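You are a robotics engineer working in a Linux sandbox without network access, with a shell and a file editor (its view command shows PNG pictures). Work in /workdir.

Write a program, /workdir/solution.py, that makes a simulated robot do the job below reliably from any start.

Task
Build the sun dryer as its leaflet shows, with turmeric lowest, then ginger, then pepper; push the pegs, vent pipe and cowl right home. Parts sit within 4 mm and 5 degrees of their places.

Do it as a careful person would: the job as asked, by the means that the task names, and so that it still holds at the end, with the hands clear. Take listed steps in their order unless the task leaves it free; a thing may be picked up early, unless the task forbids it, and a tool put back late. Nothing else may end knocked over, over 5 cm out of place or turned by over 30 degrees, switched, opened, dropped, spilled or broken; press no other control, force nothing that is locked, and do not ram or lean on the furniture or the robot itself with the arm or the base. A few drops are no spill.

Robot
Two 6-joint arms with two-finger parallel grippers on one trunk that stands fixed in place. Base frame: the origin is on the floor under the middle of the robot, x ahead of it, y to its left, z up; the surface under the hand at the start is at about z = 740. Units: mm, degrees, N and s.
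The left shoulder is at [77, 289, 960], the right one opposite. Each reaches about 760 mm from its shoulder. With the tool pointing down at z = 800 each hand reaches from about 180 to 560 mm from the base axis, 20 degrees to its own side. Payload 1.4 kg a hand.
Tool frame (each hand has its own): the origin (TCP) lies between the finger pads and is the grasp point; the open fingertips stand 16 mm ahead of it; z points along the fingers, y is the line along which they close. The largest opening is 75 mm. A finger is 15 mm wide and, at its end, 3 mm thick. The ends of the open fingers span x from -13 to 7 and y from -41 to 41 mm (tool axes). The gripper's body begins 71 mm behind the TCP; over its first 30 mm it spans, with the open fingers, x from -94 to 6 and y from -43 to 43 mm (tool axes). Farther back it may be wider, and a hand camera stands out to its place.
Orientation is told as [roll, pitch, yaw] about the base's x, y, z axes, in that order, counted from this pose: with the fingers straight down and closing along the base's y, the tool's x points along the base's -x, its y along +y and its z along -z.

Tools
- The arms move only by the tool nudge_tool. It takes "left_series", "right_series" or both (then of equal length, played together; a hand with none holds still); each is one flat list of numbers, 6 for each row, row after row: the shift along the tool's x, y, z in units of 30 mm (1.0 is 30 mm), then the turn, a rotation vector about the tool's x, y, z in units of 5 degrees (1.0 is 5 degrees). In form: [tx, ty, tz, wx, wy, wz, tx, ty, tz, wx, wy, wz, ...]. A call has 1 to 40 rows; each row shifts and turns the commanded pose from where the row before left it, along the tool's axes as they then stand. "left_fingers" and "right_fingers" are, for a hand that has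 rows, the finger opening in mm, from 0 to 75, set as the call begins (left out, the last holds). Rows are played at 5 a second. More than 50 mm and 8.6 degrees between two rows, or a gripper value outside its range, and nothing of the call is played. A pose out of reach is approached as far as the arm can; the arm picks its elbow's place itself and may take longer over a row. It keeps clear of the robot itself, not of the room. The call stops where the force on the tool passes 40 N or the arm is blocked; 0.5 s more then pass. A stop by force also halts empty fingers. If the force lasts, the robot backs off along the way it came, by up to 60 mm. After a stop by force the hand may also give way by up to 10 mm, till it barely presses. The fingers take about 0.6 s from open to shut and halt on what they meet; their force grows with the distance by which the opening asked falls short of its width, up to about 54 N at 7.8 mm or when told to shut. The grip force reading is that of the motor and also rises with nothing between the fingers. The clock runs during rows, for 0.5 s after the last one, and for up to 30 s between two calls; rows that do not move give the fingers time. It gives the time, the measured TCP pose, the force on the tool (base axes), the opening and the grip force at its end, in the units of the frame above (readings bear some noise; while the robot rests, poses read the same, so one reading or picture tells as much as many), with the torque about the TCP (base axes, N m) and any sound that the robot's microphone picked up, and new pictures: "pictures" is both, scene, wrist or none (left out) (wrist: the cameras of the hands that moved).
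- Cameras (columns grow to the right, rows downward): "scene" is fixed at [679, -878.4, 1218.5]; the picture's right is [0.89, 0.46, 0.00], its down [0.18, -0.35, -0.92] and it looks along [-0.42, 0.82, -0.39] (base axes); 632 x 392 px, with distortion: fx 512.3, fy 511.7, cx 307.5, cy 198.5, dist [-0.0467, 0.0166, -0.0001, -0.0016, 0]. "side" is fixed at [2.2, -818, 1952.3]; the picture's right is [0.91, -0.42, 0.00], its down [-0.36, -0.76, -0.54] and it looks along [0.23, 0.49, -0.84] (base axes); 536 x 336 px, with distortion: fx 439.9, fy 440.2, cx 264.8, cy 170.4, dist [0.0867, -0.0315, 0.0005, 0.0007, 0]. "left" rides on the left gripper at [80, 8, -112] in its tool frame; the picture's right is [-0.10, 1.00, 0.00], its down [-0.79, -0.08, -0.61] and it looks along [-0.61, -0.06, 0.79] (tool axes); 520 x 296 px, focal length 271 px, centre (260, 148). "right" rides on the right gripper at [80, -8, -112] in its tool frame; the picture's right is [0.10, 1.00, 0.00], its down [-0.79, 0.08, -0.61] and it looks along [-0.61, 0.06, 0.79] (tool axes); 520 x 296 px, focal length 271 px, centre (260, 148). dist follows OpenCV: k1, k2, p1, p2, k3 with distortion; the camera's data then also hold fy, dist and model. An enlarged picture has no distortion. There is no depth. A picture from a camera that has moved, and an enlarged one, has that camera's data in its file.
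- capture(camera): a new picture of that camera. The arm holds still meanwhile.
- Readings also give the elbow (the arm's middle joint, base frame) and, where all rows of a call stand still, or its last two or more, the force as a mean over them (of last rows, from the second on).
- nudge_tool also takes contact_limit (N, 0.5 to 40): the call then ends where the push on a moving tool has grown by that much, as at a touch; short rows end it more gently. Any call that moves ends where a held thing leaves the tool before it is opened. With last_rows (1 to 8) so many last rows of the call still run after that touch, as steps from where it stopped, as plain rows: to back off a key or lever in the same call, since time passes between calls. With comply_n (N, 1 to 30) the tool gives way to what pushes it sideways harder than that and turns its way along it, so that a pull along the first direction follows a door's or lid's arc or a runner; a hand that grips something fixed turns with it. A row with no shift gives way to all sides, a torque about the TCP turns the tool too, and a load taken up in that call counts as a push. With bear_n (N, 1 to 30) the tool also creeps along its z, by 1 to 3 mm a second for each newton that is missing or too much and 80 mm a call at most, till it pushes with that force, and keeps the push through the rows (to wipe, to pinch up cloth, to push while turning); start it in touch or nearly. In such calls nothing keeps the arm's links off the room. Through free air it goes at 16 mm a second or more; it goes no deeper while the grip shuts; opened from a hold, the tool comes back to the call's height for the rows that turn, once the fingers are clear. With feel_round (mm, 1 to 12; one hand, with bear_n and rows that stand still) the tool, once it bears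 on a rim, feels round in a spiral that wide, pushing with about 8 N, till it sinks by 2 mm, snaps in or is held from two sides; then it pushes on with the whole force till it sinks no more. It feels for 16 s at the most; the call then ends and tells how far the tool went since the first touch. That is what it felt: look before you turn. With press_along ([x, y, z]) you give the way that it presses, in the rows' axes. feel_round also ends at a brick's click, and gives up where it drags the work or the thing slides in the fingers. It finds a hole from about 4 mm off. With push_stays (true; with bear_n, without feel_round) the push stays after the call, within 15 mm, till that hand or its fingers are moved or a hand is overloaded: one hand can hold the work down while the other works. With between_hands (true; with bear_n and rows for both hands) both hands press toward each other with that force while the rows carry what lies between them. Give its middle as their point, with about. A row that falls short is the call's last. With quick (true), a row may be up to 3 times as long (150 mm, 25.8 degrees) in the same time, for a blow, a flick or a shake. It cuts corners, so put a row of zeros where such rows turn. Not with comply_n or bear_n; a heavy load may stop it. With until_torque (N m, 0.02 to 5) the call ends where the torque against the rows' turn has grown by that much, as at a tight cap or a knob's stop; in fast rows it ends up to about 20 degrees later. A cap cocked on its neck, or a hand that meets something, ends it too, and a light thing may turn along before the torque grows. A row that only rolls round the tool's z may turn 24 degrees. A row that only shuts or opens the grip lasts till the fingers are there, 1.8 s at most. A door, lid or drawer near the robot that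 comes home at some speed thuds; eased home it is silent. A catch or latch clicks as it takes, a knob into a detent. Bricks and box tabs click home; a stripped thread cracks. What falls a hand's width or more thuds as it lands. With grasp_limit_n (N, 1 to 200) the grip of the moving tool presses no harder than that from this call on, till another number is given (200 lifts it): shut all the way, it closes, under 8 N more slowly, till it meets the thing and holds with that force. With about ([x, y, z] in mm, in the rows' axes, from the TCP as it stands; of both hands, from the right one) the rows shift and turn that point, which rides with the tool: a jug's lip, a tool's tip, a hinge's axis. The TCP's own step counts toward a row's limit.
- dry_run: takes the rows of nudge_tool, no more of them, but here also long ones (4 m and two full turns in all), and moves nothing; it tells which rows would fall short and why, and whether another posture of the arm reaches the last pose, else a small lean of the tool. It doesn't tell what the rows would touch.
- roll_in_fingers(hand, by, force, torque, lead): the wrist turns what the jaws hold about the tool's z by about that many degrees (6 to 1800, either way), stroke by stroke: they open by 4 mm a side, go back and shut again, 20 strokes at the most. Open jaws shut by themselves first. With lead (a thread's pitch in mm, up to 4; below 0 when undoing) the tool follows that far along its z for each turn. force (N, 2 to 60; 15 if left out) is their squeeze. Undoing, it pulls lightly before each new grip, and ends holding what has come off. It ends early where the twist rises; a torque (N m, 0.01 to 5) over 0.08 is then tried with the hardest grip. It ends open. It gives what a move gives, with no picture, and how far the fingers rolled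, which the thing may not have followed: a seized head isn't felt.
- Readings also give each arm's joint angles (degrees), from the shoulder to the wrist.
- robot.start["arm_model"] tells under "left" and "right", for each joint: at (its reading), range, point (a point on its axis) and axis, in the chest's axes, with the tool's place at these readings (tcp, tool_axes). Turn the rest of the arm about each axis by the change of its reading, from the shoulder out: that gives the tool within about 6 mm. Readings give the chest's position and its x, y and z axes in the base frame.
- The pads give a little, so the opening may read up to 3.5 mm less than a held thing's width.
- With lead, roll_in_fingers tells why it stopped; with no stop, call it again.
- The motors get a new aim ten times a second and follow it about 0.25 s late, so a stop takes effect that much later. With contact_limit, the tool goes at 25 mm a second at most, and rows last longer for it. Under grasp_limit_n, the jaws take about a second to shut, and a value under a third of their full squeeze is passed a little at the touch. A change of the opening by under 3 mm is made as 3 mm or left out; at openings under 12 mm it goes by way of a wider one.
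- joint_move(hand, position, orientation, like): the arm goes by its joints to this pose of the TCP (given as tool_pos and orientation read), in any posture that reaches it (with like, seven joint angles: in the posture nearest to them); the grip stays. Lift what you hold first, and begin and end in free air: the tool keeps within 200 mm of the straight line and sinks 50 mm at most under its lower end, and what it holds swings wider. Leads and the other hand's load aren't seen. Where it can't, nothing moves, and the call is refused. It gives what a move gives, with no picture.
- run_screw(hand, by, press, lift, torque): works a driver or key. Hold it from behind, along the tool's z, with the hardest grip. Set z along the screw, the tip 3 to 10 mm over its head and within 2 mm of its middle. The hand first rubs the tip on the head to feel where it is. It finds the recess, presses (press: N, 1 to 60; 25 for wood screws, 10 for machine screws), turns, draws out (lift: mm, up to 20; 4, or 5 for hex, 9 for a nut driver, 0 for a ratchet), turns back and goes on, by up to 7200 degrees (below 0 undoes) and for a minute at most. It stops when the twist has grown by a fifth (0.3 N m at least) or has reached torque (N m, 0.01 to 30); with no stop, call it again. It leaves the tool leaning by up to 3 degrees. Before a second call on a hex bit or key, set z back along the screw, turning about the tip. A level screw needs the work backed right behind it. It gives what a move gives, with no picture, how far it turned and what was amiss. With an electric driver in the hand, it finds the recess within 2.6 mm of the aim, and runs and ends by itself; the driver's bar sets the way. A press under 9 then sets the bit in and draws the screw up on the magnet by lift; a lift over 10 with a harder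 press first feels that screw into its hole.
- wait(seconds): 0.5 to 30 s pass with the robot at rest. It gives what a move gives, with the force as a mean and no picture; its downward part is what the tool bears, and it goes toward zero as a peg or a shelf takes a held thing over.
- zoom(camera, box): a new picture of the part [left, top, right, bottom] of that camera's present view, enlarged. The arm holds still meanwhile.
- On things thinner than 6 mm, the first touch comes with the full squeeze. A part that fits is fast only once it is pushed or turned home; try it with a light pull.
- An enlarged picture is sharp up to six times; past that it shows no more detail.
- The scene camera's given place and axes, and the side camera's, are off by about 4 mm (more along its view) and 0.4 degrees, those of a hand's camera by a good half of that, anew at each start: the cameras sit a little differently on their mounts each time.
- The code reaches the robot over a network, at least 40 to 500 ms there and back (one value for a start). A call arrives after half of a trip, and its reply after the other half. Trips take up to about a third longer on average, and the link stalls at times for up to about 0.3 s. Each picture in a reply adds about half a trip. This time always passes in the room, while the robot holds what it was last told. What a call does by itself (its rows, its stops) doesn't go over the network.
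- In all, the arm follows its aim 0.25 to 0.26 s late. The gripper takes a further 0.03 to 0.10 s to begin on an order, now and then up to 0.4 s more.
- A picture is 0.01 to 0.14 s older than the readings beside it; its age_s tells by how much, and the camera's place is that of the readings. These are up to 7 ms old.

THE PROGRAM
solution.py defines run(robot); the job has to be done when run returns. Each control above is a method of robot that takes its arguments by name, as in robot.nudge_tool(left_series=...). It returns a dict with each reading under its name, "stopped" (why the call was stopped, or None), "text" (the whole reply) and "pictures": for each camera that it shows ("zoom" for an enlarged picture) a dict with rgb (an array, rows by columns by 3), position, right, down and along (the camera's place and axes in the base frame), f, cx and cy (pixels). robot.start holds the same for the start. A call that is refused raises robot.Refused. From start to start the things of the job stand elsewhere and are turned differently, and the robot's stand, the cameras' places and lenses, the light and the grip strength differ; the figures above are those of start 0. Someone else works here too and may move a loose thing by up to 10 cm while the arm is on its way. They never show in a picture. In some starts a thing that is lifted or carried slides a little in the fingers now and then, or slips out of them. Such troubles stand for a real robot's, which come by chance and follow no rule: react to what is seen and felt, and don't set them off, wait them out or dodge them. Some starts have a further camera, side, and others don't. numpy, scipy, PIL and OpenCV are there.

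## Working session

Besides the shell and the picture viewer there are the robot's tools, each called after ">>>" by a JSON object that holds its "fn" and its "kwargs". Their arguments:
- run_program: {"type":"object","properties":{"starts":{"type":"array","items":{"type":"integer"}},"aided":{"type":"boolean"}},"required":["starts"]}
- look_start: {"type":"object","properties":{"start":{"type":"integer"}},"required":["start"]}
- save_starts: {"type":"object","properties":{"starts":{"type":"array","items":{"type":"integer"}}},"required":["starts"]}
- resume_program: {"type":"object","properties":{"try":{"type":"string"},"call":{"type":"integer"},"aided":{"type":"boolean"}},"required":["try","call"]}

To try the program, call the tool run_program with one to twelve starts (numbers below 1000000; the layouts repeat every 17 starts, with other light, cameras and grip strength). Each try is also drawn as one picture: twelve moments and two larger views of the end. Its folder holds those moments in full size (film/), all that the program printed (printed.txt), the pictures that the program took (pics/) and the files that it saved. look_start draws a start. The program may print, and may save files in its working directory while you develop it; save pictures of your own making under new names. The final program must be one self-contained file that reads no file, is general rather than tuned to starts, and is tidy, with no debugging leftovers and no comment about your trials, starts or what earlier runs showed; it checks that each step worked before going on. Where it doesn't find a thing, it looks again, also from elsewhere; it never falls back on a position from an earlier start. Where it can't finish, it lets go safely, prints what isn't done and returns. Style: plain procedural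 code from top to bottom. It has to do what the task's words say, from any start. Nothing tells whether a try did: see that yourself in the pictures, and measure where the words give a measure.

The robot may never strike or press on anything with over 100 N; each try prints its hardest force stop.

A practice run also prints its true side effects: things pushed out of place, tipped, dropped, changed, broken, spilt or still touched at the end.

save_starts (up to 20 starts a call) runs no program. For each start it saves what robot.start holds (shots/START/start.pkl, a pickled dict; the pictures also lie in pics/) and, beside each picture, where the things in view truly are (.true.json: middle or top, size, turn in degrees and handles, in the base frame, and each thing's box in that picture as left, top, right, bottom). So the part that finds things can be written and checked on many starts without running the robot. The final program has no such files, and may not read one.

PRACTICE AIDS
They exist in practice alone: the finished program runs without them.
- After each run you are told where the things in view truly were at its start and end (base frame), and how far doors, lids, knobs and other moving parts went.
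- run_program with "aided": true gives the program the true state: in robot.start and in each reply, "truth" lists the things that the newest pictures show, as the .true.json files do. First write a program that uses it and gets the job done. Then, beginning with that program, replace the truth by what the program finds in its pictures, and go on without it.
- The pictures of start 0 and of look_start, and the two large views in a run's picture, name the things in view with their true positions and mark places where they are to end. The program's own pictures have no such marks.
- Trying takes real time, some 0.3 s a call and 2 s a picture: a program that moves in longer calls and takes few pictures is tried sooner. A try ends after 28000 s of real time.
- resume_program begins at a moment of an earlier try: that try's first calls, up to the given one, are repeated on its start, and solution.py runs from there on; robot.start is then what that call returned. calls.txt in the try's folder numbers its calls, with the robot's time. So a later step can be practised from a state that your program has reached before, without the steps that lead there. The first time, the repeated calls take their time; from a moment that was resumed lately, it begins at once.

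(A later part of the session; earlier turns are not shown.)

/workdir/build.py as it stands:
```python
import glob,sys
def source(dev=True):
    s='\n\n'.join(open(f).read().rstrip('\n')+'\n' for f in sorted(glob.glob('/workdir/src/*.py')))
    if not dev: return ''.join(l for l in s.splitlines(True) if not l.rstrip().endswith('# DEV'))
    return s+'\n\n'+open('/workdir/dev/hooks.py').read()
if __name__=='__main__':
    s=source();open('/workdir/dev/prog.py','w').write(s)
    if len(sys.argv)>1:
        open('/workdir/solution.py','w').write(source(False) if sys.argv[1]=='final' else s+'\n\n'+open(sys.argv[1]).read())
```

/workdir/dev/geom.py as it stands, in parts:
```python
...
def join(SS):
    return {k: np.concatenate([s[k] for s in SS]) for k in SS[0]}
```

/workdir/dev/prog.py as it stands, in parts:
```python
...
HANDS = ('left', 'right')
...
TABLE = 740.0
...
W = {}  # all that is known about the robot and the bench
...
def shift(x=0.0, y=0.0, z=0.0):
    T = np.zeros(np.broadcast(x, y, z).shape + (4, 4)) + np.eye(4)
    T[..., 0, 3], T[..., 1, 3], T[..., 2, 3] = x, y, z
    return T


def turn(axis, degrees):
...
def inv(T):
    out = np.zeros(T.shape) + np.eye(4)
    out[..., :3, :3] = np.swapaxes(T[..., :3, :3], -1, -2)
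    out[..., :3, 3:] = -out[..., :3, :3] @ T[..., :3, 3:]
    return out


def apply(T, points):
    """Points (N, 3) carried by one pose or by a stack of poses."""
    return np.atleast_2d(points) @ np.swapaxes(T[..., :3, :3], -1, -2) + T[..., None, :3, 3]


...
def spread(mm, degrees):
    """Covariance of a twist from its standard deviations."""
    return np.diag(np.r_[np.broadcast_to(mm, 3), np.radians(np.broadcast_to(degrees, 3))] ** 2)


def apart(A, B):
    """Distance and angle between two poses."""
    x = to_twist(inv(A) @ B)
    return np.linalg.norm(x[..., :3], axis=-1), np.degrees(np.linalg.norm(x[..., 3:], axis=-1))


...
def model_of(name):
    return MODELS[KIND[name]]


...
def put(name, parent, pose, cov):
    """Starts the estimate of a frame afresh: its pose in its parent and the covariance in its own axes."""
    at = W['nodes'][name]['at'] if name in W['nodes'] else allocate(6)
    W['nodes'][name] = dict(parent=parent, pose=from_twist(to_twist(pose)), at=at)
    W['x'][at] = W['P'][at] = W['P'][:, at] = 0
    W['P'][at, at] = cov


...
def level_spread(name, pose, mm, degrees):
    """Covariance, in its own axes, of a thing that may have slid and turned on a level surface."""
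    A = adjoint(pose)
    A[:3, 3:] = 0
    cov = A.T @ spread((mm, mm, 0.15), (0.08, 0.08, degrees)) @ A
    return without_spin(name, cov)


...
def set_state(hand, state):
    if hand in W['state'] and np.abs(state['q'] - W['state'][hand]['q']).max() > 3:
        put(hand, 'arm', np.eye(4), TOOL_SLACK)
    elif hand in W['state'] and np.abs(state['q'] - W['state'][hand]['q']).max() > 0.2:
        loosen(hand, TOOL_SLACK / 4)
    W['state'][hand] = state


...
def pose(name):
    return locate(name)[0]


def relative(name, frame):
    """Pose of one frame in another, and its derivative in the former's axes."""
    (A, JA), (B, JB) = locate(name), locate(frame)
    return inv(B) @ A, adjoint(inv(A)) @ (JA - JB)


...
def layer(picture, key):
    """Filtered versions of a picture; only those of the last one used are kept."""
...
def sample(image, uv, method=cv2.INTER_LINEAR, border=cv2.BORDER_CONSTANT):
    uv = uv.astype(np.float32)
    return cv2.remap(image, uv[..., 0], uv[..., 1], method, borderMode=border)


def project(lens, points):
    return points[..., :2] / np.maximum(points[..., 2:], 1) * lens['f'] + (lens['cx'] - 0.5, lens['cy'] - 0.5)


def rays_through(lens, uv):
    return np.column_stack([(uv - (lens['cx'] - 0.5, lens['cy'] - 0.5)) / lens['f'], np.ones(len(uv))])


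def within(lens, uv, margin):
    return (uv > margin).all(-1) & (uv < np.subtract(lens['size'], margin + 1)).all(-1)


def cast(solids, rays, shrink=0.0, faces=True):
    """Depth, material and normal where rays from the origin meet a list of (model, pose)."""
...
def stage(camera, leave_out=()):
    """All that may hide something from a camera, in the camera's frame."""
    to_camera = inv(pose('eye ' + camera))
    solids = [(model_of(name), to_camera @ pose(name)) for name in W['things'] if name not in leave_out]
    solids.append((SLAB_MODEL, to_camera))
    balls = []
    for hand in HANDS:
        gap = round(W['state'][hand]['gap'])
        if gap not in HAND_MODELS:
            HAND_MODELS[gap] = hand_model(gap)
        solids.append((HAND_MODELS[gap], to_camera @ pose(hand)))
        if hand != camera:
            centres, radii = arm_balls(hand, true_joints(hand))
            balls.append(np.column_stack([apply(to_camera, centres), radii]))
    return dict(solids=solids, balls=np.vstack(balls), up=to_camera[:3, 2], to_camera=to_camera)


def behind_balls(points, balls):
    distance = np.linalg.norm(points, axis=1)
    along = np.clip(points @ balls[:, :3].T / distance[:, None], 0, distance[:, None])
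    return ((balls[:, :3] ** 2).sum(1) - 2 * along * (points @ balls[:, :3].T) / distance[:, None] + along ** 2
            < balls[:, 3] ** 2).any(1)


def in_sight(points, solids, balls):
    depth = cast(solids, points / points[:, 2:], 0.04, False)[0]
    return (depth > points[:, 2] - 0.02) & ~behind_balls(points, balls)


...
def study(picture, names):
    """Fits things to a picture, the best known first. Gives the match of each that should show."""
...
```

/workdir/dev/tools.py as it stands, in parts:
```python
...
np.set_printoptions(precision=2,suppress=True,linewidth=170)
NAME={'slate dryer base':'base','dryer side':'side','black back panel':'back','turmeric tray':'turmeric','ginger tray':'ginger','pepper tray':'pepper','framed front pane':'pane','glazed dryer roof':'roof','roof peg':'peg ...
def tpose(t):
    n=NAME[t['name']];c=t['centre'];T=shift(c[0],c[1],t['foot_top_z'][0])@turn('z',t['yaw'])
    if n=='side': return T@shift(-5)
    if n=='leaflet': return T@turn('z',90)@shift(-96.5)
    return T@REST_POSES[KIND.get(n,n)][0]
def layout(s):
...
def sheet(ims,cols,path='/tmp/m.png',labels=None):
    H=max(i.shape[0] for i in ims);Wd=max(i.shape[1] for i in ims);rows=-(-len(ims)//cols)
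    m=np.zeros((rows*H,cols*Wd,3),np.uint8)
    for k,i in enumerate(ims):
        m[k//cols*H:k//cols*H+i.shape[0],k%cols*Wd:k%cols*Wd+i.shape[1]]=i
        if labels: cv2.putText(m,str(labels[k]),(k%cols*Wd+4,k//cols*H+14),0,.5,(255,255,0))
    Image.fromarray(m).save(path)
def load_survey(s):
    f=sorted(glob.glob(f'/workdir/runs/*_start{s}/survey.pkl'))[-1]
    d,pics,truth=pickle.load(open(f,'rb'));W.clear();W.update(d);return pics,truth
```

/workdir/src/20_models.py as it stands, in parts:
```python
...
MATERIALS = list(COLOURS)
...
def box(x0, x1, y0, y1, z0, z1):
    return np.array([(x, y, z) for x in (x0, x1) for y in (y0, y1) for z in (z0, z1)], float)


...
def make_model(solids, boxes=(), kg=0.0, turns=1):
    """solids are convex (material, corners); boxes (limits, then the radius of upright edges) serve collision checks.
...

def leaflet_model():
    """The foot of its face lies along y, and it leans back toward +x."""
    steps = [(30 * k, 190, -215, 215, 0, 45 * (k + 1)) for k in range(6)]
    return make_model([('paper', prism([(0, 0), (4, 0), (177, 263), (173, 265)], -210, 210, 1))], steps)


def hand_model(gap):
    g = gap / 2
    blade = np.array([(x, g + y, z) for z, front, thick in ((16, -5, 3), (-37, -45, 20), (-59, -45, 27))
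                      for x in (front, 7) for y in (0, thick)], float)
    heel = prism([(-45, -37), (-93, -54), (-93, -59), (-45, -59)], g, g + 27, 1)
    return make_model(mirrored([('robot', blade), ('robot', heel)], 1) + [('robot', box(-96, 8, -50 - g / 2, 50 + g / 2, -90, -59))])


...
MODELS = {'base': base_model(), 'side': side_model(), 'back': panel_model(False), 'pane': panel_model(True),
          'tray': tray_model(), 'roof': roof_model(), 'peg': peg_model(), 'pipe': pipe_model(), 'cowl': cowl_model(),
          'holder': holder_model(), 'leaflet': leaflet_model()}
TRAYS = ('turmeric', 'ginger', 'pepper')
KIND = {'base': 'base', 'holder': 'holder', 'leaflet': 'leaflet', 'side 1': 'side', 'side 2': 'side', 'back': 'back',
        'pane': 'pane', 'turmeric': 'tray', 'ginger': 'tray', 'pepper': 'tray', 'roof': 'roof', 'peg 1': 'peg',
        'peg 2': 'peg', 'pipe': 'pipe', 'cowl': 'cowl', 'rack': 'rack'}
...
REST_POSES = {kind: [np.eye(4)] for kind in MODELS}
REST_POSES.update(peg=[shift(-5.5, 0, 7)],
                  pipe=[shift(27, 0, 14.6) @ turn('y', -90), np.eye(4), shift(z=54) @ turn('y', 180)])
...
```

View /tmp/m.png

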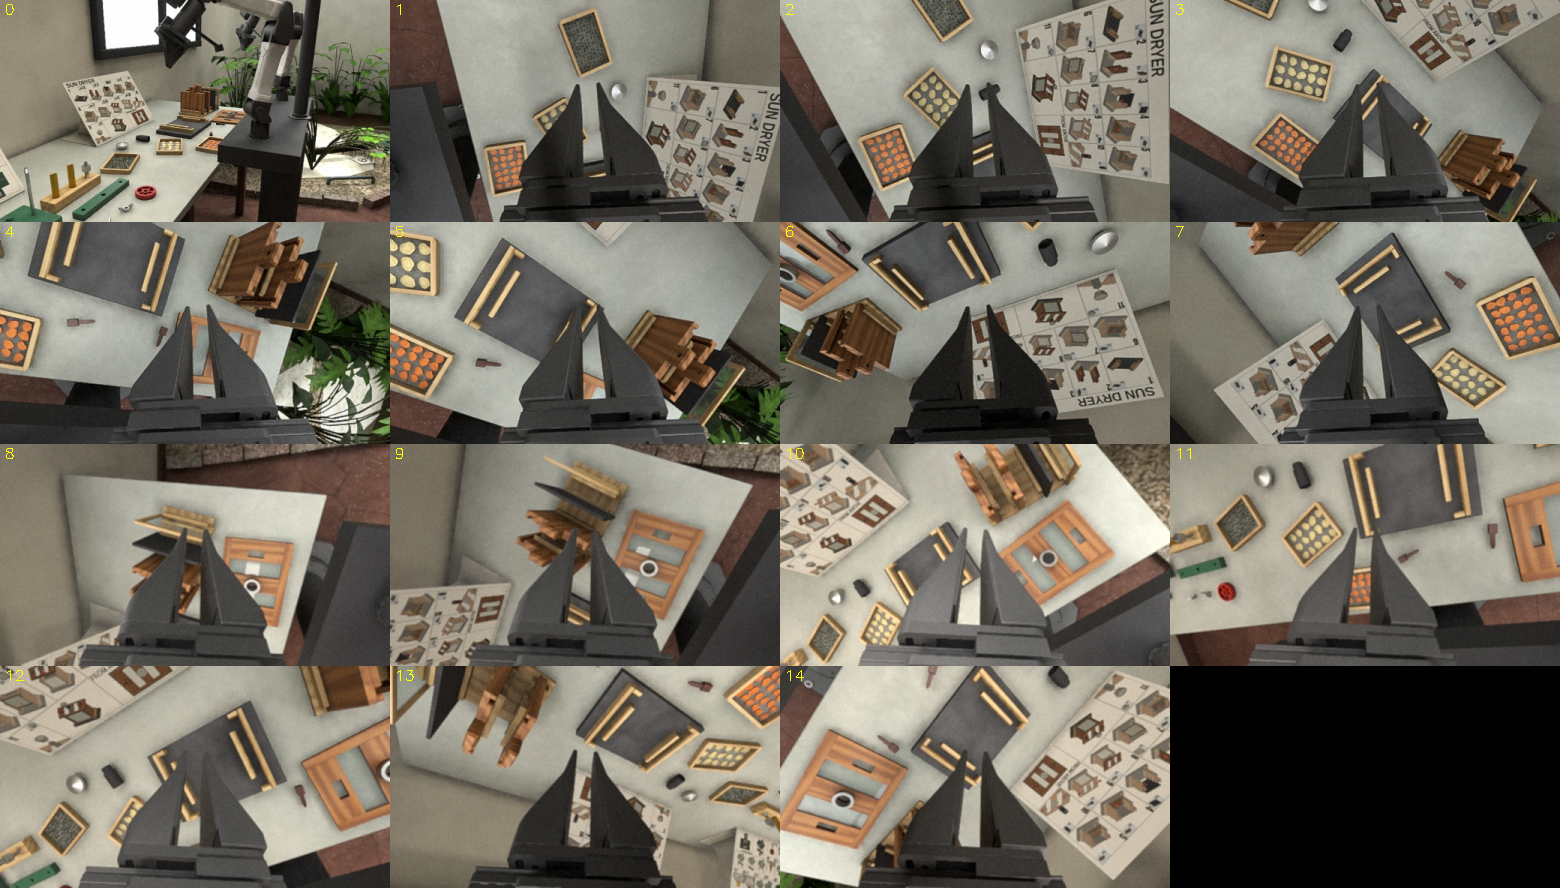

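```bash
cd /workdir/dev && cat > t_v.py <<'E'
from tools import *
ims=[]
for s in (19,22,17,20):
    pics,truth=load_survey(s);t=[t for t in truth if 'sun dryer leaf' in t['name']][0];T=tpose(t);print(t['centre'],t['size'],t['yaw'])
    for n,P in layout(s).items():
        put(n,None,P,level_spread(n,P,.5,.3));W['things'].append(n)
    for p in pics:
        for h in HANDS: set_state(h,p['state'][h])
        study(p,['base','roof','turmeric','ginger','pepper'])
    best=[]
    u,v=np.meshgrid(np.arange(240,-240,-1.),np.arange(340,-30,-1.));a=np.arctan2(263,173)
    P=apply(T,np.column_stack([v.ravel()*np.cos(a),u.ravel(),v.ravel()*np.sin(a)]));st=[]
    for p in pics[1:]:
        for h in HANDS: set_state(h,p['state'][h])
        sc=stage(p['camera'],['leaflet']);Q=apply(sc['to_camera'],P);uv=project(p,Q);ok=within(p,uv,2)&(Q[:,2]>30)
        ok[ok]=in_sight(Q[ok],sc['solids'][-2:],sc['balls'])
        im=sample(p['rgb'],uv.reshape(*u.shape,2)).astype(float);im[~ok.reshape(u.shape)]=np.nan;st.append(im)
    ims.append(np.nan_to_num(np.nanmedian(st,0)).astype(np.uint8))
    for k in range(0,480,40): cv2.line(ims[-1],(k,0),(k,6),(255,255,0))
    for k in range(20,370,40): cv2.line(ims[-1],(0,k),(6,k),(255,255,0))
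sheet(ims,2)
E
python3 t_v.py 2>&1 | grep -v Warn
```

```text
  ims.append(np.nan_to_num(np.nanmedian(st,0)).astype(np.uint8))
[752.0, 165.0, 873.0] [420.0, 193.0, 265.0] -94.0
[705.0, 95.0, 873.0] [420.0, 193.0, 265.0] -94.0
[711.0, 12.0, 873.0] [420.0, 193.0, 265.0] -90.0
[694.0, -19.0, 873.0] [420.0, 193.0, 265.0] -93.0
```

View /tmp/m.png

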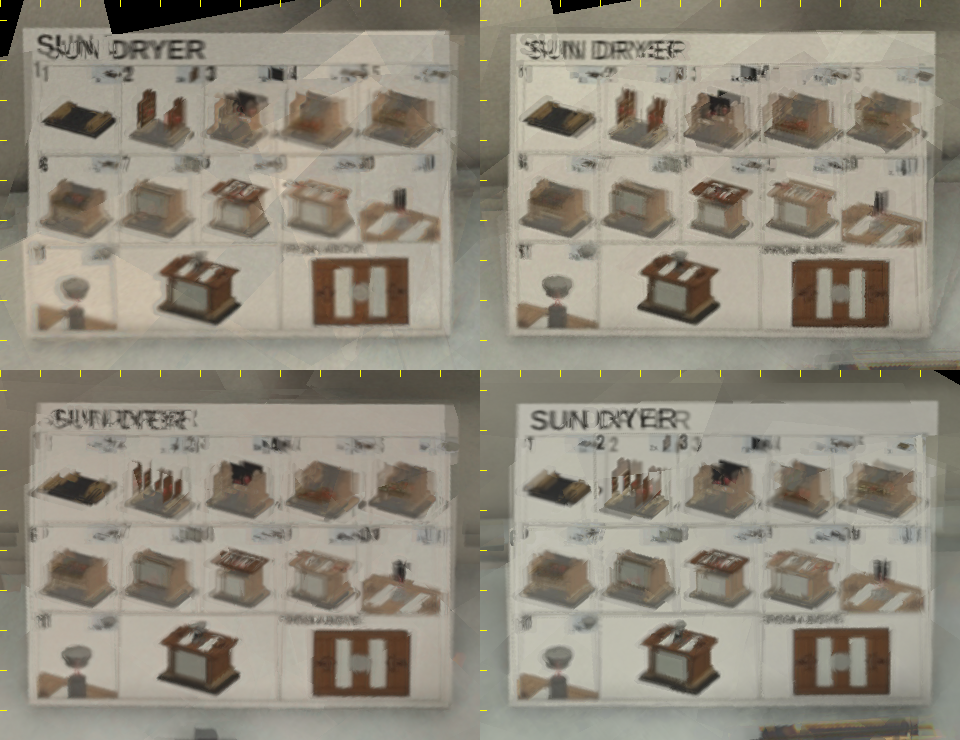

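```bash
cd /workdir/dev && sed -i 's/a=np.arctan2(263,173)/a=np.radians(62)/; s/for s in (19,22,17,20)/for s in (19,20)/' t_v.py && python3 t_v.py 2>&1 | grep -v "Warn\|ims.app"; python3 -c "
from PIL import Image
i=Image.open('/tmp/m.png');i.resize((1440,555),Image.BICUBIC).save('/tmp/m.png')"
```

```text
[752.0, 165.0, 873.0] [420.0, 193.0, 265.0] -94.0
[694.0, -19.0, 873.0] [420.0, 193.0, 265.0] -93.0
```

View /tmp/m.png

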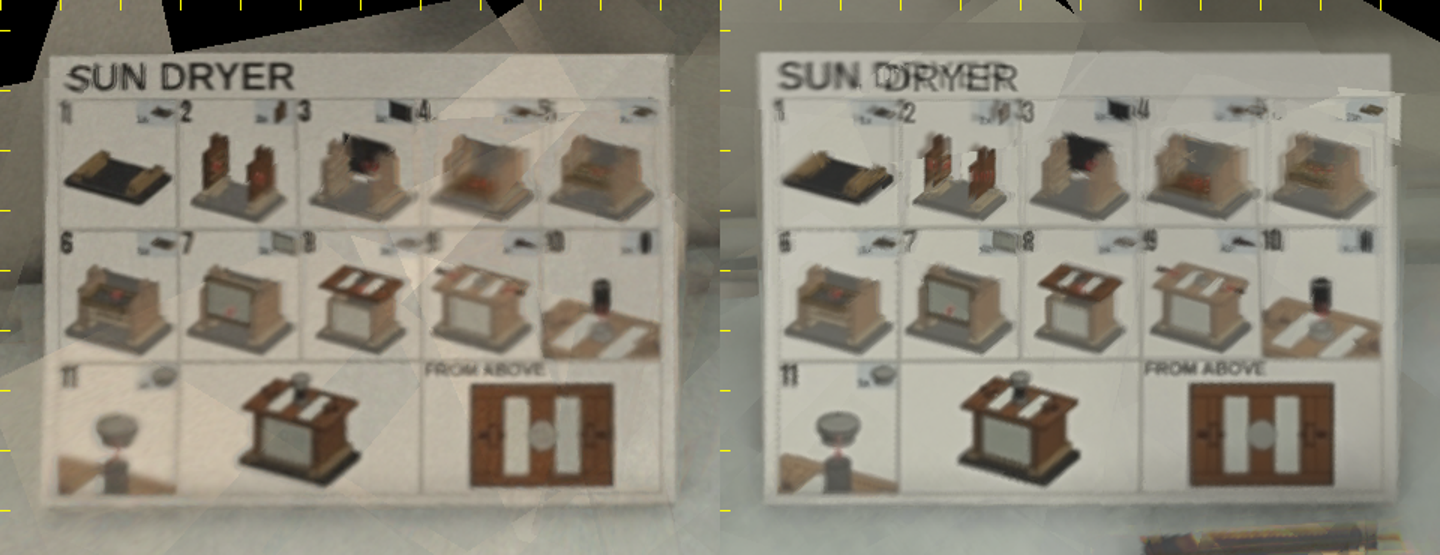

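```bash
cd /workdir && python3 - <<'E'
import re
s=open('src/20_models.py').read()
a=s.index('def leaflet_model');b=s.index('def hand_model')
s=s[:a]+'''def leaflet_model():
    """x runs up the sheet and z out of its face. Of the print, only the dryer's view from above is drawn."""
    solids = [('paper', box(4, 301, -210, 210, -3, 0)), ('teak', box(16, 85, -169, -73, 0, 0.05))]
    solids += [('paper', box(24, 76, y - 16, y, 0, 0.1)) for y in (-96, -130)]
    return make_model(solids, [(0, 304, -212, 212, -120, 0)])


'''+s[b:]
s=s.replace("REST_POSES.update(peg=[shift(-5.5, 0, 7)],","REST_POSES.update(peg=[shift(-5.5, 0, 7)], leaflet=[turn('y', -62)],")
open('src/20_models.py','w').write(s)
for f in ('dev/tools.py','dev/hooks.py'):
    s=open(f).read().replace("T@turn('z',90)@shift(-96.5)","T@turn('z',90)@shift(-96.5)@REST_POSES[n][0]");open(f,'w').write(s)
E
cat > src/50_finding.py <<'E'
# ---------------------------------------------------------------- finding things on the bench

CELL = 3.0
CORNER, CELLS = np.array([130.0, -660.0]), np.array([230, 440])  # the map of the bench
# How materials look against the bare bench (lightness, red over blue, red over green, roughness), and the spread.
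SHADES = {'table': ((-0.03, 0, 0, 0), (0.2, 0.08, 0.05, 0.25)), 'paper': ((-0.1, 0.04, 0.04, 0), (0.3, 0.08, 0.05, 0.25)),
          'slate': ((-0.7, -0.05, 0, 0), (0.3, 0.09, 0.05, 1)), 'black': ((-0.85, -0.02, 0, 0), (0.35, 0.1, 0.06, 1)),
          'pine': ((-0.15, 0.36, 0.15, 0), (0.3, 0.15, 0.07, 1)), 'teak': ((-0.4, 0.5, 0.3, 0), (0.35, 0.2, 0.1, 1)),
          'peg': ((-0.55, 0.2, 0.2, 0), (0.3, 0.13, 0.09, 1)), 'metal': ((0, 0, 0, 0.3), (0.4, 0.08, 0.05, 0.13))}


def revisit(picture):
    """Puts the arms' states back to what they were for a picture."""
    for hand in HANDS:
        set_state(hand, picture['state'][hand])


def open_pixels(picture, leave_out):
    """Where a picture shows the map's part of the bench and nothing that is known, and those points of the bench."""
    revisit(picture)
    scene, small = stage(picture['camera'], leave_out), np.array(picture['size']) // 4
    rays = rays_through(picture, (np.indices(small).T.reshape(-1, 2) + 0.5) * picture['size'] / small - 0.5)
    eye = inv(scene['to_camera'])
    points = rays * ((eye[2, 3] - TABLE) / np.maximum(-rays @ eye[2, :3], 1e-3))[:, None]
    hidden = np.isfinite(cast(scene['solids'], rays, 0, False)[0]) | behind_balls(points, scene['balls'])
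    shown = cv2.erode((~hidden & (rays @ eye[2, :3] < -0.1)).reshape(small[::-1]).astype(np.uint8), np.ones((3, 3)))
    return shown > 0, apply(eye, points).reshape(*small[::-1], 3)


def shades(picture, shown, points):
    """Each pixel's colour against that of the bare bench, whose shading is fitted as a smooth surface."""
    colours = layer(picture, 'log') @ np.array([[0.33, 1, 1], [0.34, 0, -1], [0.33, -1, 0]], np.float32)
    small = cv2.resize(colours, shown.shape[::-1], interpolation=cv2.INTER_AREA)
    u, v = np.meshgrid(np.linspace(-1, 1, shown.shape[1]), np.linspace(-1, 1, shown.shape[0]))
    terms = np.dstack([np.ones_like(u), u, v, u * u, u * v, v * v])
    bench = shown & (np.abs(points[..., 0] - 410) < 220) & (np.abs(points[..., 1]) < 560)
    if bench.sum() < 100:
        return None
    values, basis = small[bench], terms[bench]
    pale = values[values[:, 0] - values[:, 1] >= np.median(values[:, 0] - values[:, 1])]
    fit = np.outer(np.eye(6)[0], np.median(pale, 0))
    for _ in range(4):
        weights = np.exp(-0.5 * (((values - basis @ fit) / (0.12, 0.04, 0.03)) ** 2).sum(1))
        fit = np.linalg.solve((basis.T * weights) @ basis + np.diag([1e-6] + [3] * 5), (basis.T * weights) @ values)
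    colours -= cv2.resize((terms @ fit).astype(np.float32), picture['size'])
    light = colours[..., 0]
    roughness = np.sqrt(np.maximum(cv2.blur(light ** 2, (7, 7)) - cv2.blur(light, (7, 7)) ** 2, 0))
    return np.dstack([colours, np.minimum(roughness, 0.3)])


def bench_views(pictures, leave_out=()):
    """For each picture, how much its pixels look like each material, where it counts, and its camera's matrix."""
    views = []
    for picture in pictures:
        shown, points = open_pixels(picture, leave_out)
        if picture.get('shades') is None:
            picture['shades'] = shades(picture, shown, points)
        if picture['shades'] is not None:
            K = np.array([[picture['f'], 0, picture['cx'] - 0.5], [0, picture['f'], picture['cy'] - 0.5], [0, 0, 1]])
            views.append(dict(shades=picture['shades'], matrix=K @ inv(pose(picture['eye']))[:3],
                              shown=cv2.resize(shown.astype(np.float32), picture['size'])))
    return views


def from_above(view, image, height):
    """An image of a view laid on the map, as if all it shows were at one height over the bench."""
    cells = np.array([[0, CELL, CORNER[0]], [CELL, 0, CORNER[1]], [0, 0, TABLE + height], [0, 0, 1]])
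    return cv2.warpPerspective(image, view['matrix'] @ cells, tuple(CELLS[::-1].tolist()), flags=cv2.INTER_LINEAR | cv2.WARP_INVERSE_MAP)


def material_map(views, material, height):
    """How much each cell of the map looks like a material at a height, from 0 to 1, over all views that show it."""
    mean, deviation = np.array(SHADES[material], np.float32)
    total = np.zeros((*CELLS, 2), np.float32) + np.float32((0.15, 0.6))
    for view in views:
        if material not in view:
            likeness = np.exp(-0.5 * np.square((view['shades'] - mean) / deviation) @ np.ones(4, np.float32))
            view[material] = np.dstack([likeness * view['shown'], view['shown']])
        total += from_above(view, view[material], height)
    return total[..., 0] / total[..., 1]


def stencils(model, rest):
    """What a resting thing shows from above, with the bench around it: a weighted mask for each material and height."""
    half = int(np.linalg.norm(apply(rest, model['corners'])[:, :2], axis=1).max() / CELL) + 6
    side = (2 * half + 1) * 2
    cells = (np.indices((side, side)).reshape(2, -1).T - (side - 1) / 2) * CELL / 2
    depth, material, _ = cast([(model, shift(z=5000) @ turn('x', 180) @ rest)], np.column_stack([cells * (1, -1) / 5000, np.ones(len(cells))]))
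    covered = np.isfinite(depth).reshape(side, side)
    level = np.where(covered, np.round(np.nan_to_num(5000 - depth.reshape(side, side), neginf=0) / 10) * 10, 0)
    away = cv2.distanceTransform((~covered).astype(np.uint8), cv2.DIST_L2, 3) * CELL / 2
    masks = {}
    for name in SHADES:
        area = (away > 2) & (away < 12) if name == 'table' else material.reshape(side, side) == MATERIALS.index(name)
        for height in np.unique(level[area]) if area.sum() > 0.02 * covered.sum() else ():
            masks[name, height] = cv2.resize((area & (level == height)) / area.sum(), None, fx=0.5, fy=0.5, interpolation=cv2.INTER_AREA)
    total = sum(mask.sum() for mask in masks.values())
    return {key: (mask / total).astype(np.float32) for key, mask in masks.items()}


def candidates(views, kind, rest, count):
    """The poses on the bench where the views' colours best suit a thing, with their scores."""
    masks = stencils(MODELS[kind], rest)
    maps = {key: material_map(views, *key) for key in masks}
    upright = rest[2, 2] ** 2 > 0.99
    span = {0: 1, 1: 360, 2: 180}[MODELS[kind]['turns']] if upright else 360
    best, yaws = np.zeros(CELLS, np.float32), np.zeros(CELLS)
    for yaw in range(0, span, 6 if MODELS[kind]['radius'] > 50 else 12):
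        side = len(next(iter(masks.values())))
        spin = cv2.getRotationMatrix2D(((side - 1) / 2,) * 2, yaw, 1)
        score = sum(cv2.filter2D(maps[key], -1, cv2.warpAffine(mask, spin, (side, side)), borderType=cv2.BORDER_REPLICATE)
                    for key, mask in masks.items())
        yaws[score > best] = yaw
        best = np.maximum(best, score)
    found = []
    for _ in range(count):
        cell = np.unravel_index(best.argmax(), CELLS)
        found.append((shift(*(CORNER + CELL * np.array(cell)), TABLE) @ turn('z', yaws[cell]) @ rest, best[cell]))
        cv2.circle(best, (int(cell[1]), int(cell[0])), 6, 0, -1)
    return found
E
python3 build.py; cd dev; cat > t_cand.py <<'E'
from tools import *
def truth_of(s,truth):
    L=layout(s);t=[t for t in truth if 'sun dryer leaf' in t['name']]
    if t: L['leaflet']=tpose(t[0])
    L['rack']=L['holder'];return L
if __name__=='__main__':
  for s in map(int,sys.argv[1:]):
    pics,truth=load_survey(s);L=truth_of(s,truth);o=[]
    for names in (['base'],['rack'],['roof'],list(TRAYS),['leaflet'],['pipe'],['cowl'],['peg 1','peg 2']):
        if names[0] not in L: continue
        k=KIND[names[0]];t=time.time();C=candidates(bench_views(pics),k,REST_POSES[k][0],len(names)+2);r=''
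        for T,sc in C:
            n=min(names,key=lambda n:apart(L[n],T)[0]);d=apart(L[n],T)[0];m={0:360,1:360,2:180}[MODELS[k]['turns']]
            ax=2 if k=='pipe' else 0;a=np.degrees(np.arctan2(T[1,ax],T[0,ax])-np.arctan2(L[n][1,ax],L[n][0,ax]))
            r+=f" {sc:.2f}"+(f"({d:.0f},{(a+m/2)%m-m/2:.0f})" if d<40 else '')
        o.append(f'{k}{r} {time.time()-t:.0f}s')
        for n in names: put(n,None,L[n],level_spread(n,L[n],.5,.3));W['things'].append(n)
        if k in('base','rack','roof'):
            for p in pics: revisit(p);study(p,names)
    print(s,' | '.join(o),flush=True)
E
python3 t_cand.py 17 18 19 20 21 > /tmp/p0.txt 2>&1 & python3 t_cand.py 22 23 24 25 > /tmp/p1.txt 2>&1; wait; cat /tmp/p0.txt /tmp/p1.txt
```

```text
17 base 0.44(14,2) 0.42(18,2) 0.42(29,2) 1s | rack 0.39(5,-1) 0.35(23,-1) 0.33 6s | roof 0.59(2,-2) 0.48 0.48(19,-2) 1s | tray 0.54(2,-3) 0.53(3,1) 0.50(2,0) 0.48 0.48 1s | leaflet 0.50 0.50 0.50 14s | pipe 0.64 0.62 0.60 1s | cowl 0.59 0.57 0.57 0s | peg 0.50(2,1) 0.48 0.48 0.48 1s
18 base 0.43(8,3) 0.41(25,3) 0.39(15,-3) 1s | rack 0.37(8,-2) 0.35 0.34 6s | roof 0.58(1,1) 0.49 0.46(17,1) 1s | tray 0.54(2,-4) 0.53(1,2) 0.51(2,0) 0.49(31,-88) 0.47 1s | leaflet 0.51 0.50 0.50 14s | pipe 0.63(12,-11) 0.61 0.59 1s | cowl 0.57 0.56(10,101) 0.56 0s | peg 0.58(1,1) 0.52(2,-4) 0.50(11,-155) 0.50(16,109) 1s
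19 base 0.45(9,-3) 0.43(12,3) 0.41(27,-3) 1s | rack 0.36(5,1) 0.32(23,1) 0.31 6s | roof 0.58(1,-3) 0.48 0.47(19,-3) 1s | tray 0.58(1,0) 0.52(3,1) 0.51(3,2) 0.48(20,0) 0.47(29,-90) 1s | leaflet 0.51 0.50 0.50 14s | pipe 0.61(9,-5) 0.57 0.54 1s | cowl 0.55(9,89) 0.52 0.52 0s | peg 0.61(1,1) 0.59(0,7) 0.54(14,169) 0.52(13,175) 1s
20 base 0.41(36,0) 0.39 0.39(19,-6) 1s | rack 0.34(6,-4) 0.32 0.32(24,-10) 6s | roof 0.52(14,-1) 0.49(4,-1) 0.47(32,-1) 1s | tray 0.56(1,-1) 0.52(1,0) 0.51(0,-1) 0.49 0.48 1s | leaflet 0.51 0.50 0.50 14s | pipe 0.61(0,2) 0.54 0.54 1s | cowl 0.55 0.54(9,1) 0.54 0s | peg 0.57(2,5) 0.52(16,-163) 0.51(14,89) 0.48 1s
21 base 0.44(15,1) 0.41(33,1) 0.40(28,1) 1s | rack 0.36(5,-3) 0.34 0.33 6s | roof 0.57(2,0) 0.47 0.47 1s | tray 0.57(1,-1) 0.52(1,1) 0.49 0.49(1,1) 0.48 1s | leaflet 0.50 0.50 0.50 13s | pipe 0.65(1,2) 0.59 0.58 1s | cowl 0.56 0.55 0.54 0s | peg 0.60(1,1) 0.56(2,5) 0.53(16,-155) 0.52(13,85) 1s
22 base 0.47(25,2) 0.44(7,2) 0.43 1s | rack 0.34(3,-2) 0.31 0.31 6s | roof 0.61(2,-1) 0.50 0.48(23,-1) 1s | tray 0.56(1,0) 0.52(1,0) 0.52(1,-1) 0.47 0.47 1s | leaflet 0.51 0.51 0.51 14s | pipe 0.65(5,-3) 0.57 0.56(19,-3) 1s | cowl 0.55 0.55 0.54 0s | peg 0.61(1,0) 0.57(2,6) 0.53(15,156) 0.53(14,162) 1s
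23 base 0.41(5,4) 0.39(26,4) 0.38 1s | rack 0.33(4,-0) 0.32(21,-6) 0.31 6s | roof 0.57(1,-3) 0.49 0.48(18,3) 1s | tray 0.56(3,0) 0.54(3,-1) 0.53(2,-1) 0.49(31,-90) 0.47 1s | leaflet 0.52 0.52 0.51 13s | pipe 0.60 0.58 0.58 1s | cowl 0.57 0.56 0.56 0s | peg 0.58(1,-6) 0.53(15,-162) 0.51(11,78) 0.51(12,-78) 1s
24 base 0.41(7,1) 0.39(23,1) 0.39(25,7) 1s | rack 0.34(6,0) 0.31(25,0) 0.31 6s | roof 0.57(1,-2) 0.49 0.48(17,-2) 1s | tray 0.54(1,3) 0.51(1,1) 0.50(3,-2) 0.48 0.48 1s | leaflet 0.52 0.52 0.52 14s | pipe 0.61(5,-1) 0.59 0.57 1s | cowl 0.56 0.55(11,55) 0.55 0s | peg 0.59(2,0) 0.59(2,3) 0.55(16,-177) 0.54(15,-180) 1s
25 base 0.46(2,-2) 0.44(17,-2) 0.43(22,-2) 1s | rack 0.34(6,0) 0.32(24,-6) 0.31 6s | roof 0.55(1,3) 0.47 0.47 1s | tray 0.58(2,0) 0.54(1,-4) 0.50(1,-3) 0.48 0.48(22,0) 1s | leaflet 0.51 0.51 0.51 13s | pipe 0.64(4,-3) 0.59 0.58 1s | cowl 0.57 0.56(11,-134) 0.55 0s | peg 0.59(1,1) 0.55(2,6) 0.53(19,-179) 0.52(16,97) 1s
```

```bash
cd /workdir/dev && cat > t_v.py <<'E'
from t_cand import *
# colour statistics of each material from the true poses
acc={}
for s in range(17,26):
    pics,truth=load_survey(s);L=truth_of(s,truth);del L['rack']
    for n,P in L.items(): put(n,None,P,level_spread(n,P,.5,.3));W['things'].append(n)
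    for p in pics: revisit(p);study(p,['base','roof','turmeric','ginger','pepper'])
    keep=W['things'];W['things']=[];bench_views(pics);W['things']=keep
    for p in pics:
        if p['shades'] is None: continue
        revisit(p);sc=stage(p['camera']);uv=np.indices(np.array(p['size'])//2).T.reshape(-1,2)*2.
        rays=rays_through(p,uv);d,m,_=cast(sc['solids'],rays);P=apply(inv(sc['to_camera']),rays*np.minimum(d,3000)[:,None])
        ok=np.isfinite(d);ok[ok]=~behind_balls(rays[ok]*d[ok,None],sc['balls']);v=p['shades'][uv[:,1].astype(int),uv[:,0].astype(int)]
        for n in W['things']:
            dn=cast([(model_of(n),relative(n,p['eye'])[0])],rays,0,False)[0];own=ok&(dn==d)
            for k in np.unique(m[own]): acc.setdefault((KIND[n] if MATERIALS[k]!='spice' else n,MATERIALS[k]),[]).append(v[own&(m==k)][::3])
for k,v in sorted(acc.items()):
    v=np.vstack(v);q=np.percentile(v,[16,50,84],axis=0);print(k,len(v),q[1],(q[2]-q[0])/2)
E
python3 t_v.py
```

```text
('back', 'black') 9046 [-1.24  0.04  0.05  0.14] [0.32 0.09 0.05 0.14]
('base', 'pine') 19502 [-0.21  0.37  0.15  0.27] [0.46 0.08 0.03 0.07]
('base', 'slate') 71367 [-0.61 -0.04  0.01  0.03] [0.13 0.02 0.01 0.1 ]
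('cowl', 'metal') 3847 [-0.11 -0.01  0.01  0.14] [0.33 0.03 0.01 0.09]
('ginger', 'spice') 20118 [-0.26  0.22  0.07  0.18] [0.29 0.13 0.03 0.08]
('holder', 'pine') 15217 [-0.53  0.39  0.17  0.15] [0.23 0.07 0.03 0.09]
('leaflet', 'paper') 156911 [0.03 0.05 0.04 0.11] [0.27 0.05 0.03 0.11]
('leaflet', 'teak') 6201 [-0.72  0.45  0.27  0.26] [0.16 0.17 0.1  0.1 ]
('pane', 'pine') 4530 [-0.5   0.42  0.17  0.19] [0.35 0.1  0.04 0.11]
('peg', 'peg') 2059 [-0.62  0.18  0.18  0.22] [0.23 0.09 0.09 0.09]
('pepper', 'spice') 11634 [-0.64  0.02 -0.    0.12] [0.16 0.04 0.02 0.06]
('pipe', 'black') 3091 [-0.9  -0.03  0.01  0.22] [0.15 0.02 0.01 0.12]
('roof', 'hole') 899 [-0.71  0.02  0.02  0.3 ] [0.35 0.05 0.03 0.07]
('roof', 'metal') 1211 [-0.06  0.03  0.04  0.29] [0.48 0.14 0.08 0.07]
('roof', 'teak') 34576 [-0.33  0.53  0.29  0.06] [0.12 0.09 0.04 0.07]
('side', 'hole') 222 [-1.1   0.59  0.33  0.18] [0.25 0.1  0.05 0.06]
('side', 'pine') 3156 [-0.53  0.39  0.18  0.17] [0.33 0.05 0.03 0.11]
('side', 'teak') 33784 [-0.83  0.64  0.34  0.11] [0.32 0.1  0.04 0.11]
('tray', 'pine') 27708 [-0.12  0.33  0.14  0.22] [0.37 0.07 0.03 0.09]
('turmeric', 'spice') 16790 [-0.38  0.5   0.31  0.13] [0.19 0.34 0.18 0.06]
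```

```bash
cd /workdir && python3 - <<'E'
s=open('src/50_finding.py').read()
a=s.index('CELL = 3.0');b=s.index('def revisit')
s=s[:a]+'''MAP_CORNER, MAP_SIZE = np.array([130.0, -660.0]), np.array([690, 1320])  # the part of the bench that is searched
# How materials look against the bare bench (lightness, red over blue, red over green, roughness), and the spread.
SHADES = {'table': ((-0.03, 0, 0, 0.03), (0.2, 0.06, 0.04, 0.25)), 'paper': ((0, 0.05, 0.04, 0), (0.35, 0.08, 0.05, 1)),
          'slate': ((-0.62, -0.04, 0.01, 0), (0.25, 0.06, 0.04, 1)), 'black': ((-1, 0, 0.02, 0), (0.35, 0.09, 0.05, 1)),
          'pine': ((-0.25, 0.36, 0.15, 0), (0.55, 0.12, 0.05, 1)), 'teak': ((-0.55, 0.56, 0.31, 0), (0.45, 0.18, 0.08, 1)),
          'peg': ((-0.62, 0.18, 0.18, 0), (0.3, 0.12, 0.09, 1)), 'metal': ((-0.1, -0.01, 0.01, 0.22), (0.45, 0.06, 0.04, 0.1))}


'''+s[b:]
a=s.index('def from_above')
s=s[:a]+'''def material_map(views, material, height, cell):
    """How much each cell of the bench's map looks like a material at a height, from 0 to 1, in the views that show it."""
    mean, deviation = np.array(SHADES[material], np.float32)
    rows, columns = (MAP_SIZE // cell).tolist()
    cells = np.array([[0, cell, MAP_CORNER[0]], [cell, 0, MAP_CORNER[1]], [0, 0, TABLE + height], [0, 0, 1]])
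    total = np.zeros((rows, columns, 2), np.float32) + np.float32((0.05, 0.5))
    for view in views:
        if material not in view:
            likeness = np.exp(-0.5 * np.square((view['shades'] - mean) / deviation) @ np.ones(4, np.float32))
            view[material] = np.dstack([likeness * view['shown'], view['shown']])
        total += cv2.warpPerspective(view[material], view['matrix'] @ cells, (columns, rows),
                                     flags=cv2.INTER_LINEAR | cv2.WARP_INVERSE_MAP)
    return total[..., 0] / total[..., 1]


def stencils(model, rest, cell):
    """What a resting thing shows from above, with the bench around it: for each material, a mask for each height."""
    side = 3 * (2 * int((np.linalg.norm(apply(rest, model['corners'])[:, :2], axis=1).max() + 12) / cell) + 3)
    points = (np.indices((side, side)).reshape(2, -1).T - (side - 1) / 2) * cell / 3
    depth, material, _ = cast([(model, shift(z=5000) @ turn('x', 180) @ rest)],
                              np.column_stack([points * (1, -1) / 5000, np.ones(len(points))]))
    bare = np.isinf(depth)
    level = np.round((5000 - np.minimum(depth, 5000)) / (4 * cell)) * 4 * cell
    away = cv2.distanceTransform(bare.reshape(side, side).astype(np.uint8), cv2.DIST_L2, 3).ravel() * cell / 3
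    areas = {name: (away > 2) & (away < 12) if name == 'table' else material == MATERIALS.index(name) for name in SHADES}
    return {name: {height: np.float32((area & (level == height)).reshape(side // 3, 3, -1, 3).sum((1, 3)) / area.sum())
                   for height in np.unique(level[area])} for name, area in areas.items() if area.sum() > 0.02 * (~bare).sum()}


def candidates(views, kind, rest, count):
    """The poses on the bench where the views' colours best suit a thing, with their scores."""
    model = MODELS[kind]
    cell, step = (6, 6) if model['radius'] > 100 else (3, 6) if model['radius'] > 50 else (2, 15)
    layers = [[(material_map(views, material, height, cell), mask) for height, mask in masks.items()]
              for material, masks in stencils(model, rest, cell).items()]
    side, best, yaws = len(layers[0][0][1]), np.zeros(MAP_SIZE // cell), np.zeros(MAP_SIZE // cell)
    for yaw in range(0, (1, 360, 180)[model['turns']] if abs(rest[2, 2]) > 0.99 else 360, step):
        spin = cv2.getRotationMatrix2D(((side - 1) / 2,) * 2, yaw, 1)
        shares = [sum(cv2.filter2D(image, -1, cv2.warpAffine(mask, spin, (side, side))) for image, mask in parts) for parts in layers]
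        score = np.prod(shares, 0)
        yaws[score > best] = yaw
        best = np.maximum(best, score)
    found = []
    for _ in range(count):
        at = np.unravel_index(best.argmax(), best.shape)
        found.append((shift(*(MAP_CORNER + cell * np.array(at)), TABLE) @ turn('z', yaws[at]) @ rest, best[at] ** (1 / len(layers))))
        cv2.circle(best, (int(at[1]), int(at[0])), int(12 / cell) + 3, 0, -1)
    return found
'''
open('src/50_finding.py','w').write(s)
E
python3 build.py; cd dev; python3 t_cand.py 17 18 19 20 21 > /tmp/p0.txt 2>&1 & python3 t_cand.py 22 23 24 25 > /tmp/p1.txt 2>&1; wait; cat /tmp/p0.txt /tmp/p1.txt | sed 's/ [01]s//g'
```

```text
17 base 0.41(15,8) 0.38(24,2) 0.36 | rack 0.31(11,-7) 0.28(35,-25) 0.26 2s | roof 0.44(2,-2) 0.31(30,-2) 0.31(32,22) | tray 0.50(2,-3) 0.46(3,1) 0.46(8,0) 0.44 0.43 | leaflet 0.50(4,0) 0.46 0.46 2s | pipe 0.62(2,2) 0.54(19,2) 0.53 2s | cowl 0.58 0.57(4,147) 0.56 | peg 0.48(0,4) 0.41(10,154) 0.39(4,-8) 0.37(14,-143)
18 base 0.41(8,3) 0.36(38,3) 0.35(25,3) | rack 0.33(11,-2) 0.28 0.25 2s | roof 0.41(5,1) 0.28(35,1) 0.26 | tray 0.50(4,2) 0.45(1,2) 0.45 0.44(29,-88) 0.44(2,0) | leaflet 0.53(8,2) 0.48(38,14) 0.47 2s | pipe 0.61(5,1) 0.55 0.52 2s | cowl 0.60(12,101) 0.58 0.54 | peg 0.56(1,4) 0.52(2,11) 0.46(12,101) 0.44(8,-176)
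19 base 0.47(4,3) 0.41(31,-3) 0.39(31,-3) | rack 0.31(8,-5) 0.26(38,-5) 0.24(23,7) 2s | roof 0.43(2,-3) 0.29(30,-3) 0.29 | tray 0.52(3,0) 0.47(12,1) 0.47(3,2) 0.42 0.42(29,-90) | leaflet 0.50 0.50(10,4) 0.48 2s | pipe 0.58(6,-5) 0.53 0.49 2s | cowl 0.58(12,89) 0.52(6,89) 0.51(16,89) | peg 0.60(1,-2) 0.59(2,7) 0.49(10,163) 0.48(6,172)
20 base 0.40(36,0) 0.35 0.35(13,-6) | rack 0.30(16,2) 0.27(37,-16) 0.26 2s | roof 0.38(22,5) 0.30 0.30(10,5) | tray 0.52(1,-1) 0.49(2,0) 0.47(3,-1) 0.46 0.44 | leaflet 0.46(6,3) 0.42 0.41(39,21) 2s | pipe 0.60(3,5) 0.52 0.49 2s | cowl 0.59(10,1) 0.55(9,1) 0.54(24,1) | peg 0.56(2,-4) 0.48(10,-169) 0.43(4,8) 0.43(12,71)
21 base 0.40(18,1) 0.37(33,1) 0.35 | rack 0.28(8,-3) 0.23(25,15) 0.22(32,3) 2s | roof 0.42(5,0) 0.28 0.28(35,0) | tray 0.51(3,-1) 0.47(2,1) 0.46 0.44(3,1) 0.42 | leaflet 0.51(7,1) 0.47 0.43 3s | pipe 0.63(4,-1) 0.55 0.51 2s | cowl 0.55(1,-146) 0.53(18,-146) 0.52 | peg 0.62(1,7) 0.55(1,-1) 0.52(7,172) 0.46(13,-151)
22 base 0.46(26,2) 0.40 0.38(5,2) | rack 0.30(3,-2) 0.24(29,4) 0.23(38,-2) 2s | roof 0.44(4,-1) 0.30 0.29 | tray 0.50(5,0) 0.48(3,0) 0.45(1,-1) 0.42 0.42(31,-90) | leaflet 0.51(11,4) 0.48 0.46 2s | pipe 0.62(6,-6) 0.54 0.52(19,-6) 2s | cowl 0.56(13,167) 0.54(6,167) 0.52(19,167) | peg 0.60(0,0) 0.59(2,6) 0.48(7,171) 0.46(17,-180)
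23 base 0.38(2,4) 0.35(36,4) 0.33(32,4) | rack 0.26(24,-0) 0.25(31,-0) 0.24 2s | roof 0.41(1,3) 0.32(30,3) 0.30(32,-3) | tray 0.51(4,0) 0.47(15,-1) 0.47(2,-1) 0.44(31,-90) 0.44 | leaflet 0.50(7,1) 0.45 0.45 2s | pipe 0.54(5,-3) 0.51(39,57) 0.50 2s | cowl 0.59(13,60) 0.55(9,60) 0.55(27,60) | peg 0.61(1,0) 0.48(1,6) 0.47(16,-165) 0.46(11,75)
24 base 0.41(6,1) 0.37(36,7) 0.35(24,13) | rack 0.28(4,0) 0.26(34,-18) 0.23 2s | roof 0.43(6,4) 0.28(25,4) 0.28 | tray 0.50(1,3) 0.45 0.45(3,1) 0.43(4,-2) 0.43 | leaflet 0.53(12,4) 0.47 0.46 2s | pipe 0.61(4,2) 0.54 0.49 2s | cowl 0.57(13,55) 0.55(5,55) 0.53(18,55) | peg 0.61(1,6) 0.59(0,-3) 0.49(16,-174) 0.49(13,147)
25 base 0.42(2,-2) 0.39(30,4) 0.38(34,4) | rack 0.26(22,-12) 0.25 0.24(37,6) 2s | roof 0.42(3,-3) 0.29 0.29 | tray 0.52(2,0) 0.48(3,-4) 0.46 0.45(2,-3) 0.43 | leaflet 0.52(10,2) 0.47 0.47 2s | pipe 0.63 0.55(20,-6) 0.51 2s | cowl 0.59(14,-134) 0.55(5,-134) 0.53 | peg 0.59(1,1) 0.56(1,6) 0.49(15,-179) 0.46(13,91)
```

```bash
cd /workdir/dev && cat > t_v.py <<'E'
from t_cand import *
s=int(sys.argv[1]);pics,truth=load_survey(s);L=truth_of(s,truth)
for n in ('base','rack','roof'):
    put(n,None,L[n],level_spread(n,L[n],.5,.3));W['things'].append(n)
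    for p in pics: revisit(p);study(p,[n])
V=bench_views(pics);ims=[]
for m,h,k in (('table',0,'leaflet'),('pine',24,'tray'),('metal',24,'cowl'),('black',24,'pipe')):
    im=cv2.cvtColor((255*material_map(V,m,h,2)).astype(np.uint8),cv2.COLOR_GRAY2RGB)
    for i,(T,sc) in enumerate(candidates(V,k,REST_POSES[k][0],5)):
        c=(T[:2,3]-MAP_CORNER)/2;cv2.putText(im,str(i),(int(c[1])-4,int(c[0])+4),0,.5,(255,0,0),1)
    ims.append(im)
sheet(ims,2)
E
python3 t_v.py 17
```

```text
(no output)
```

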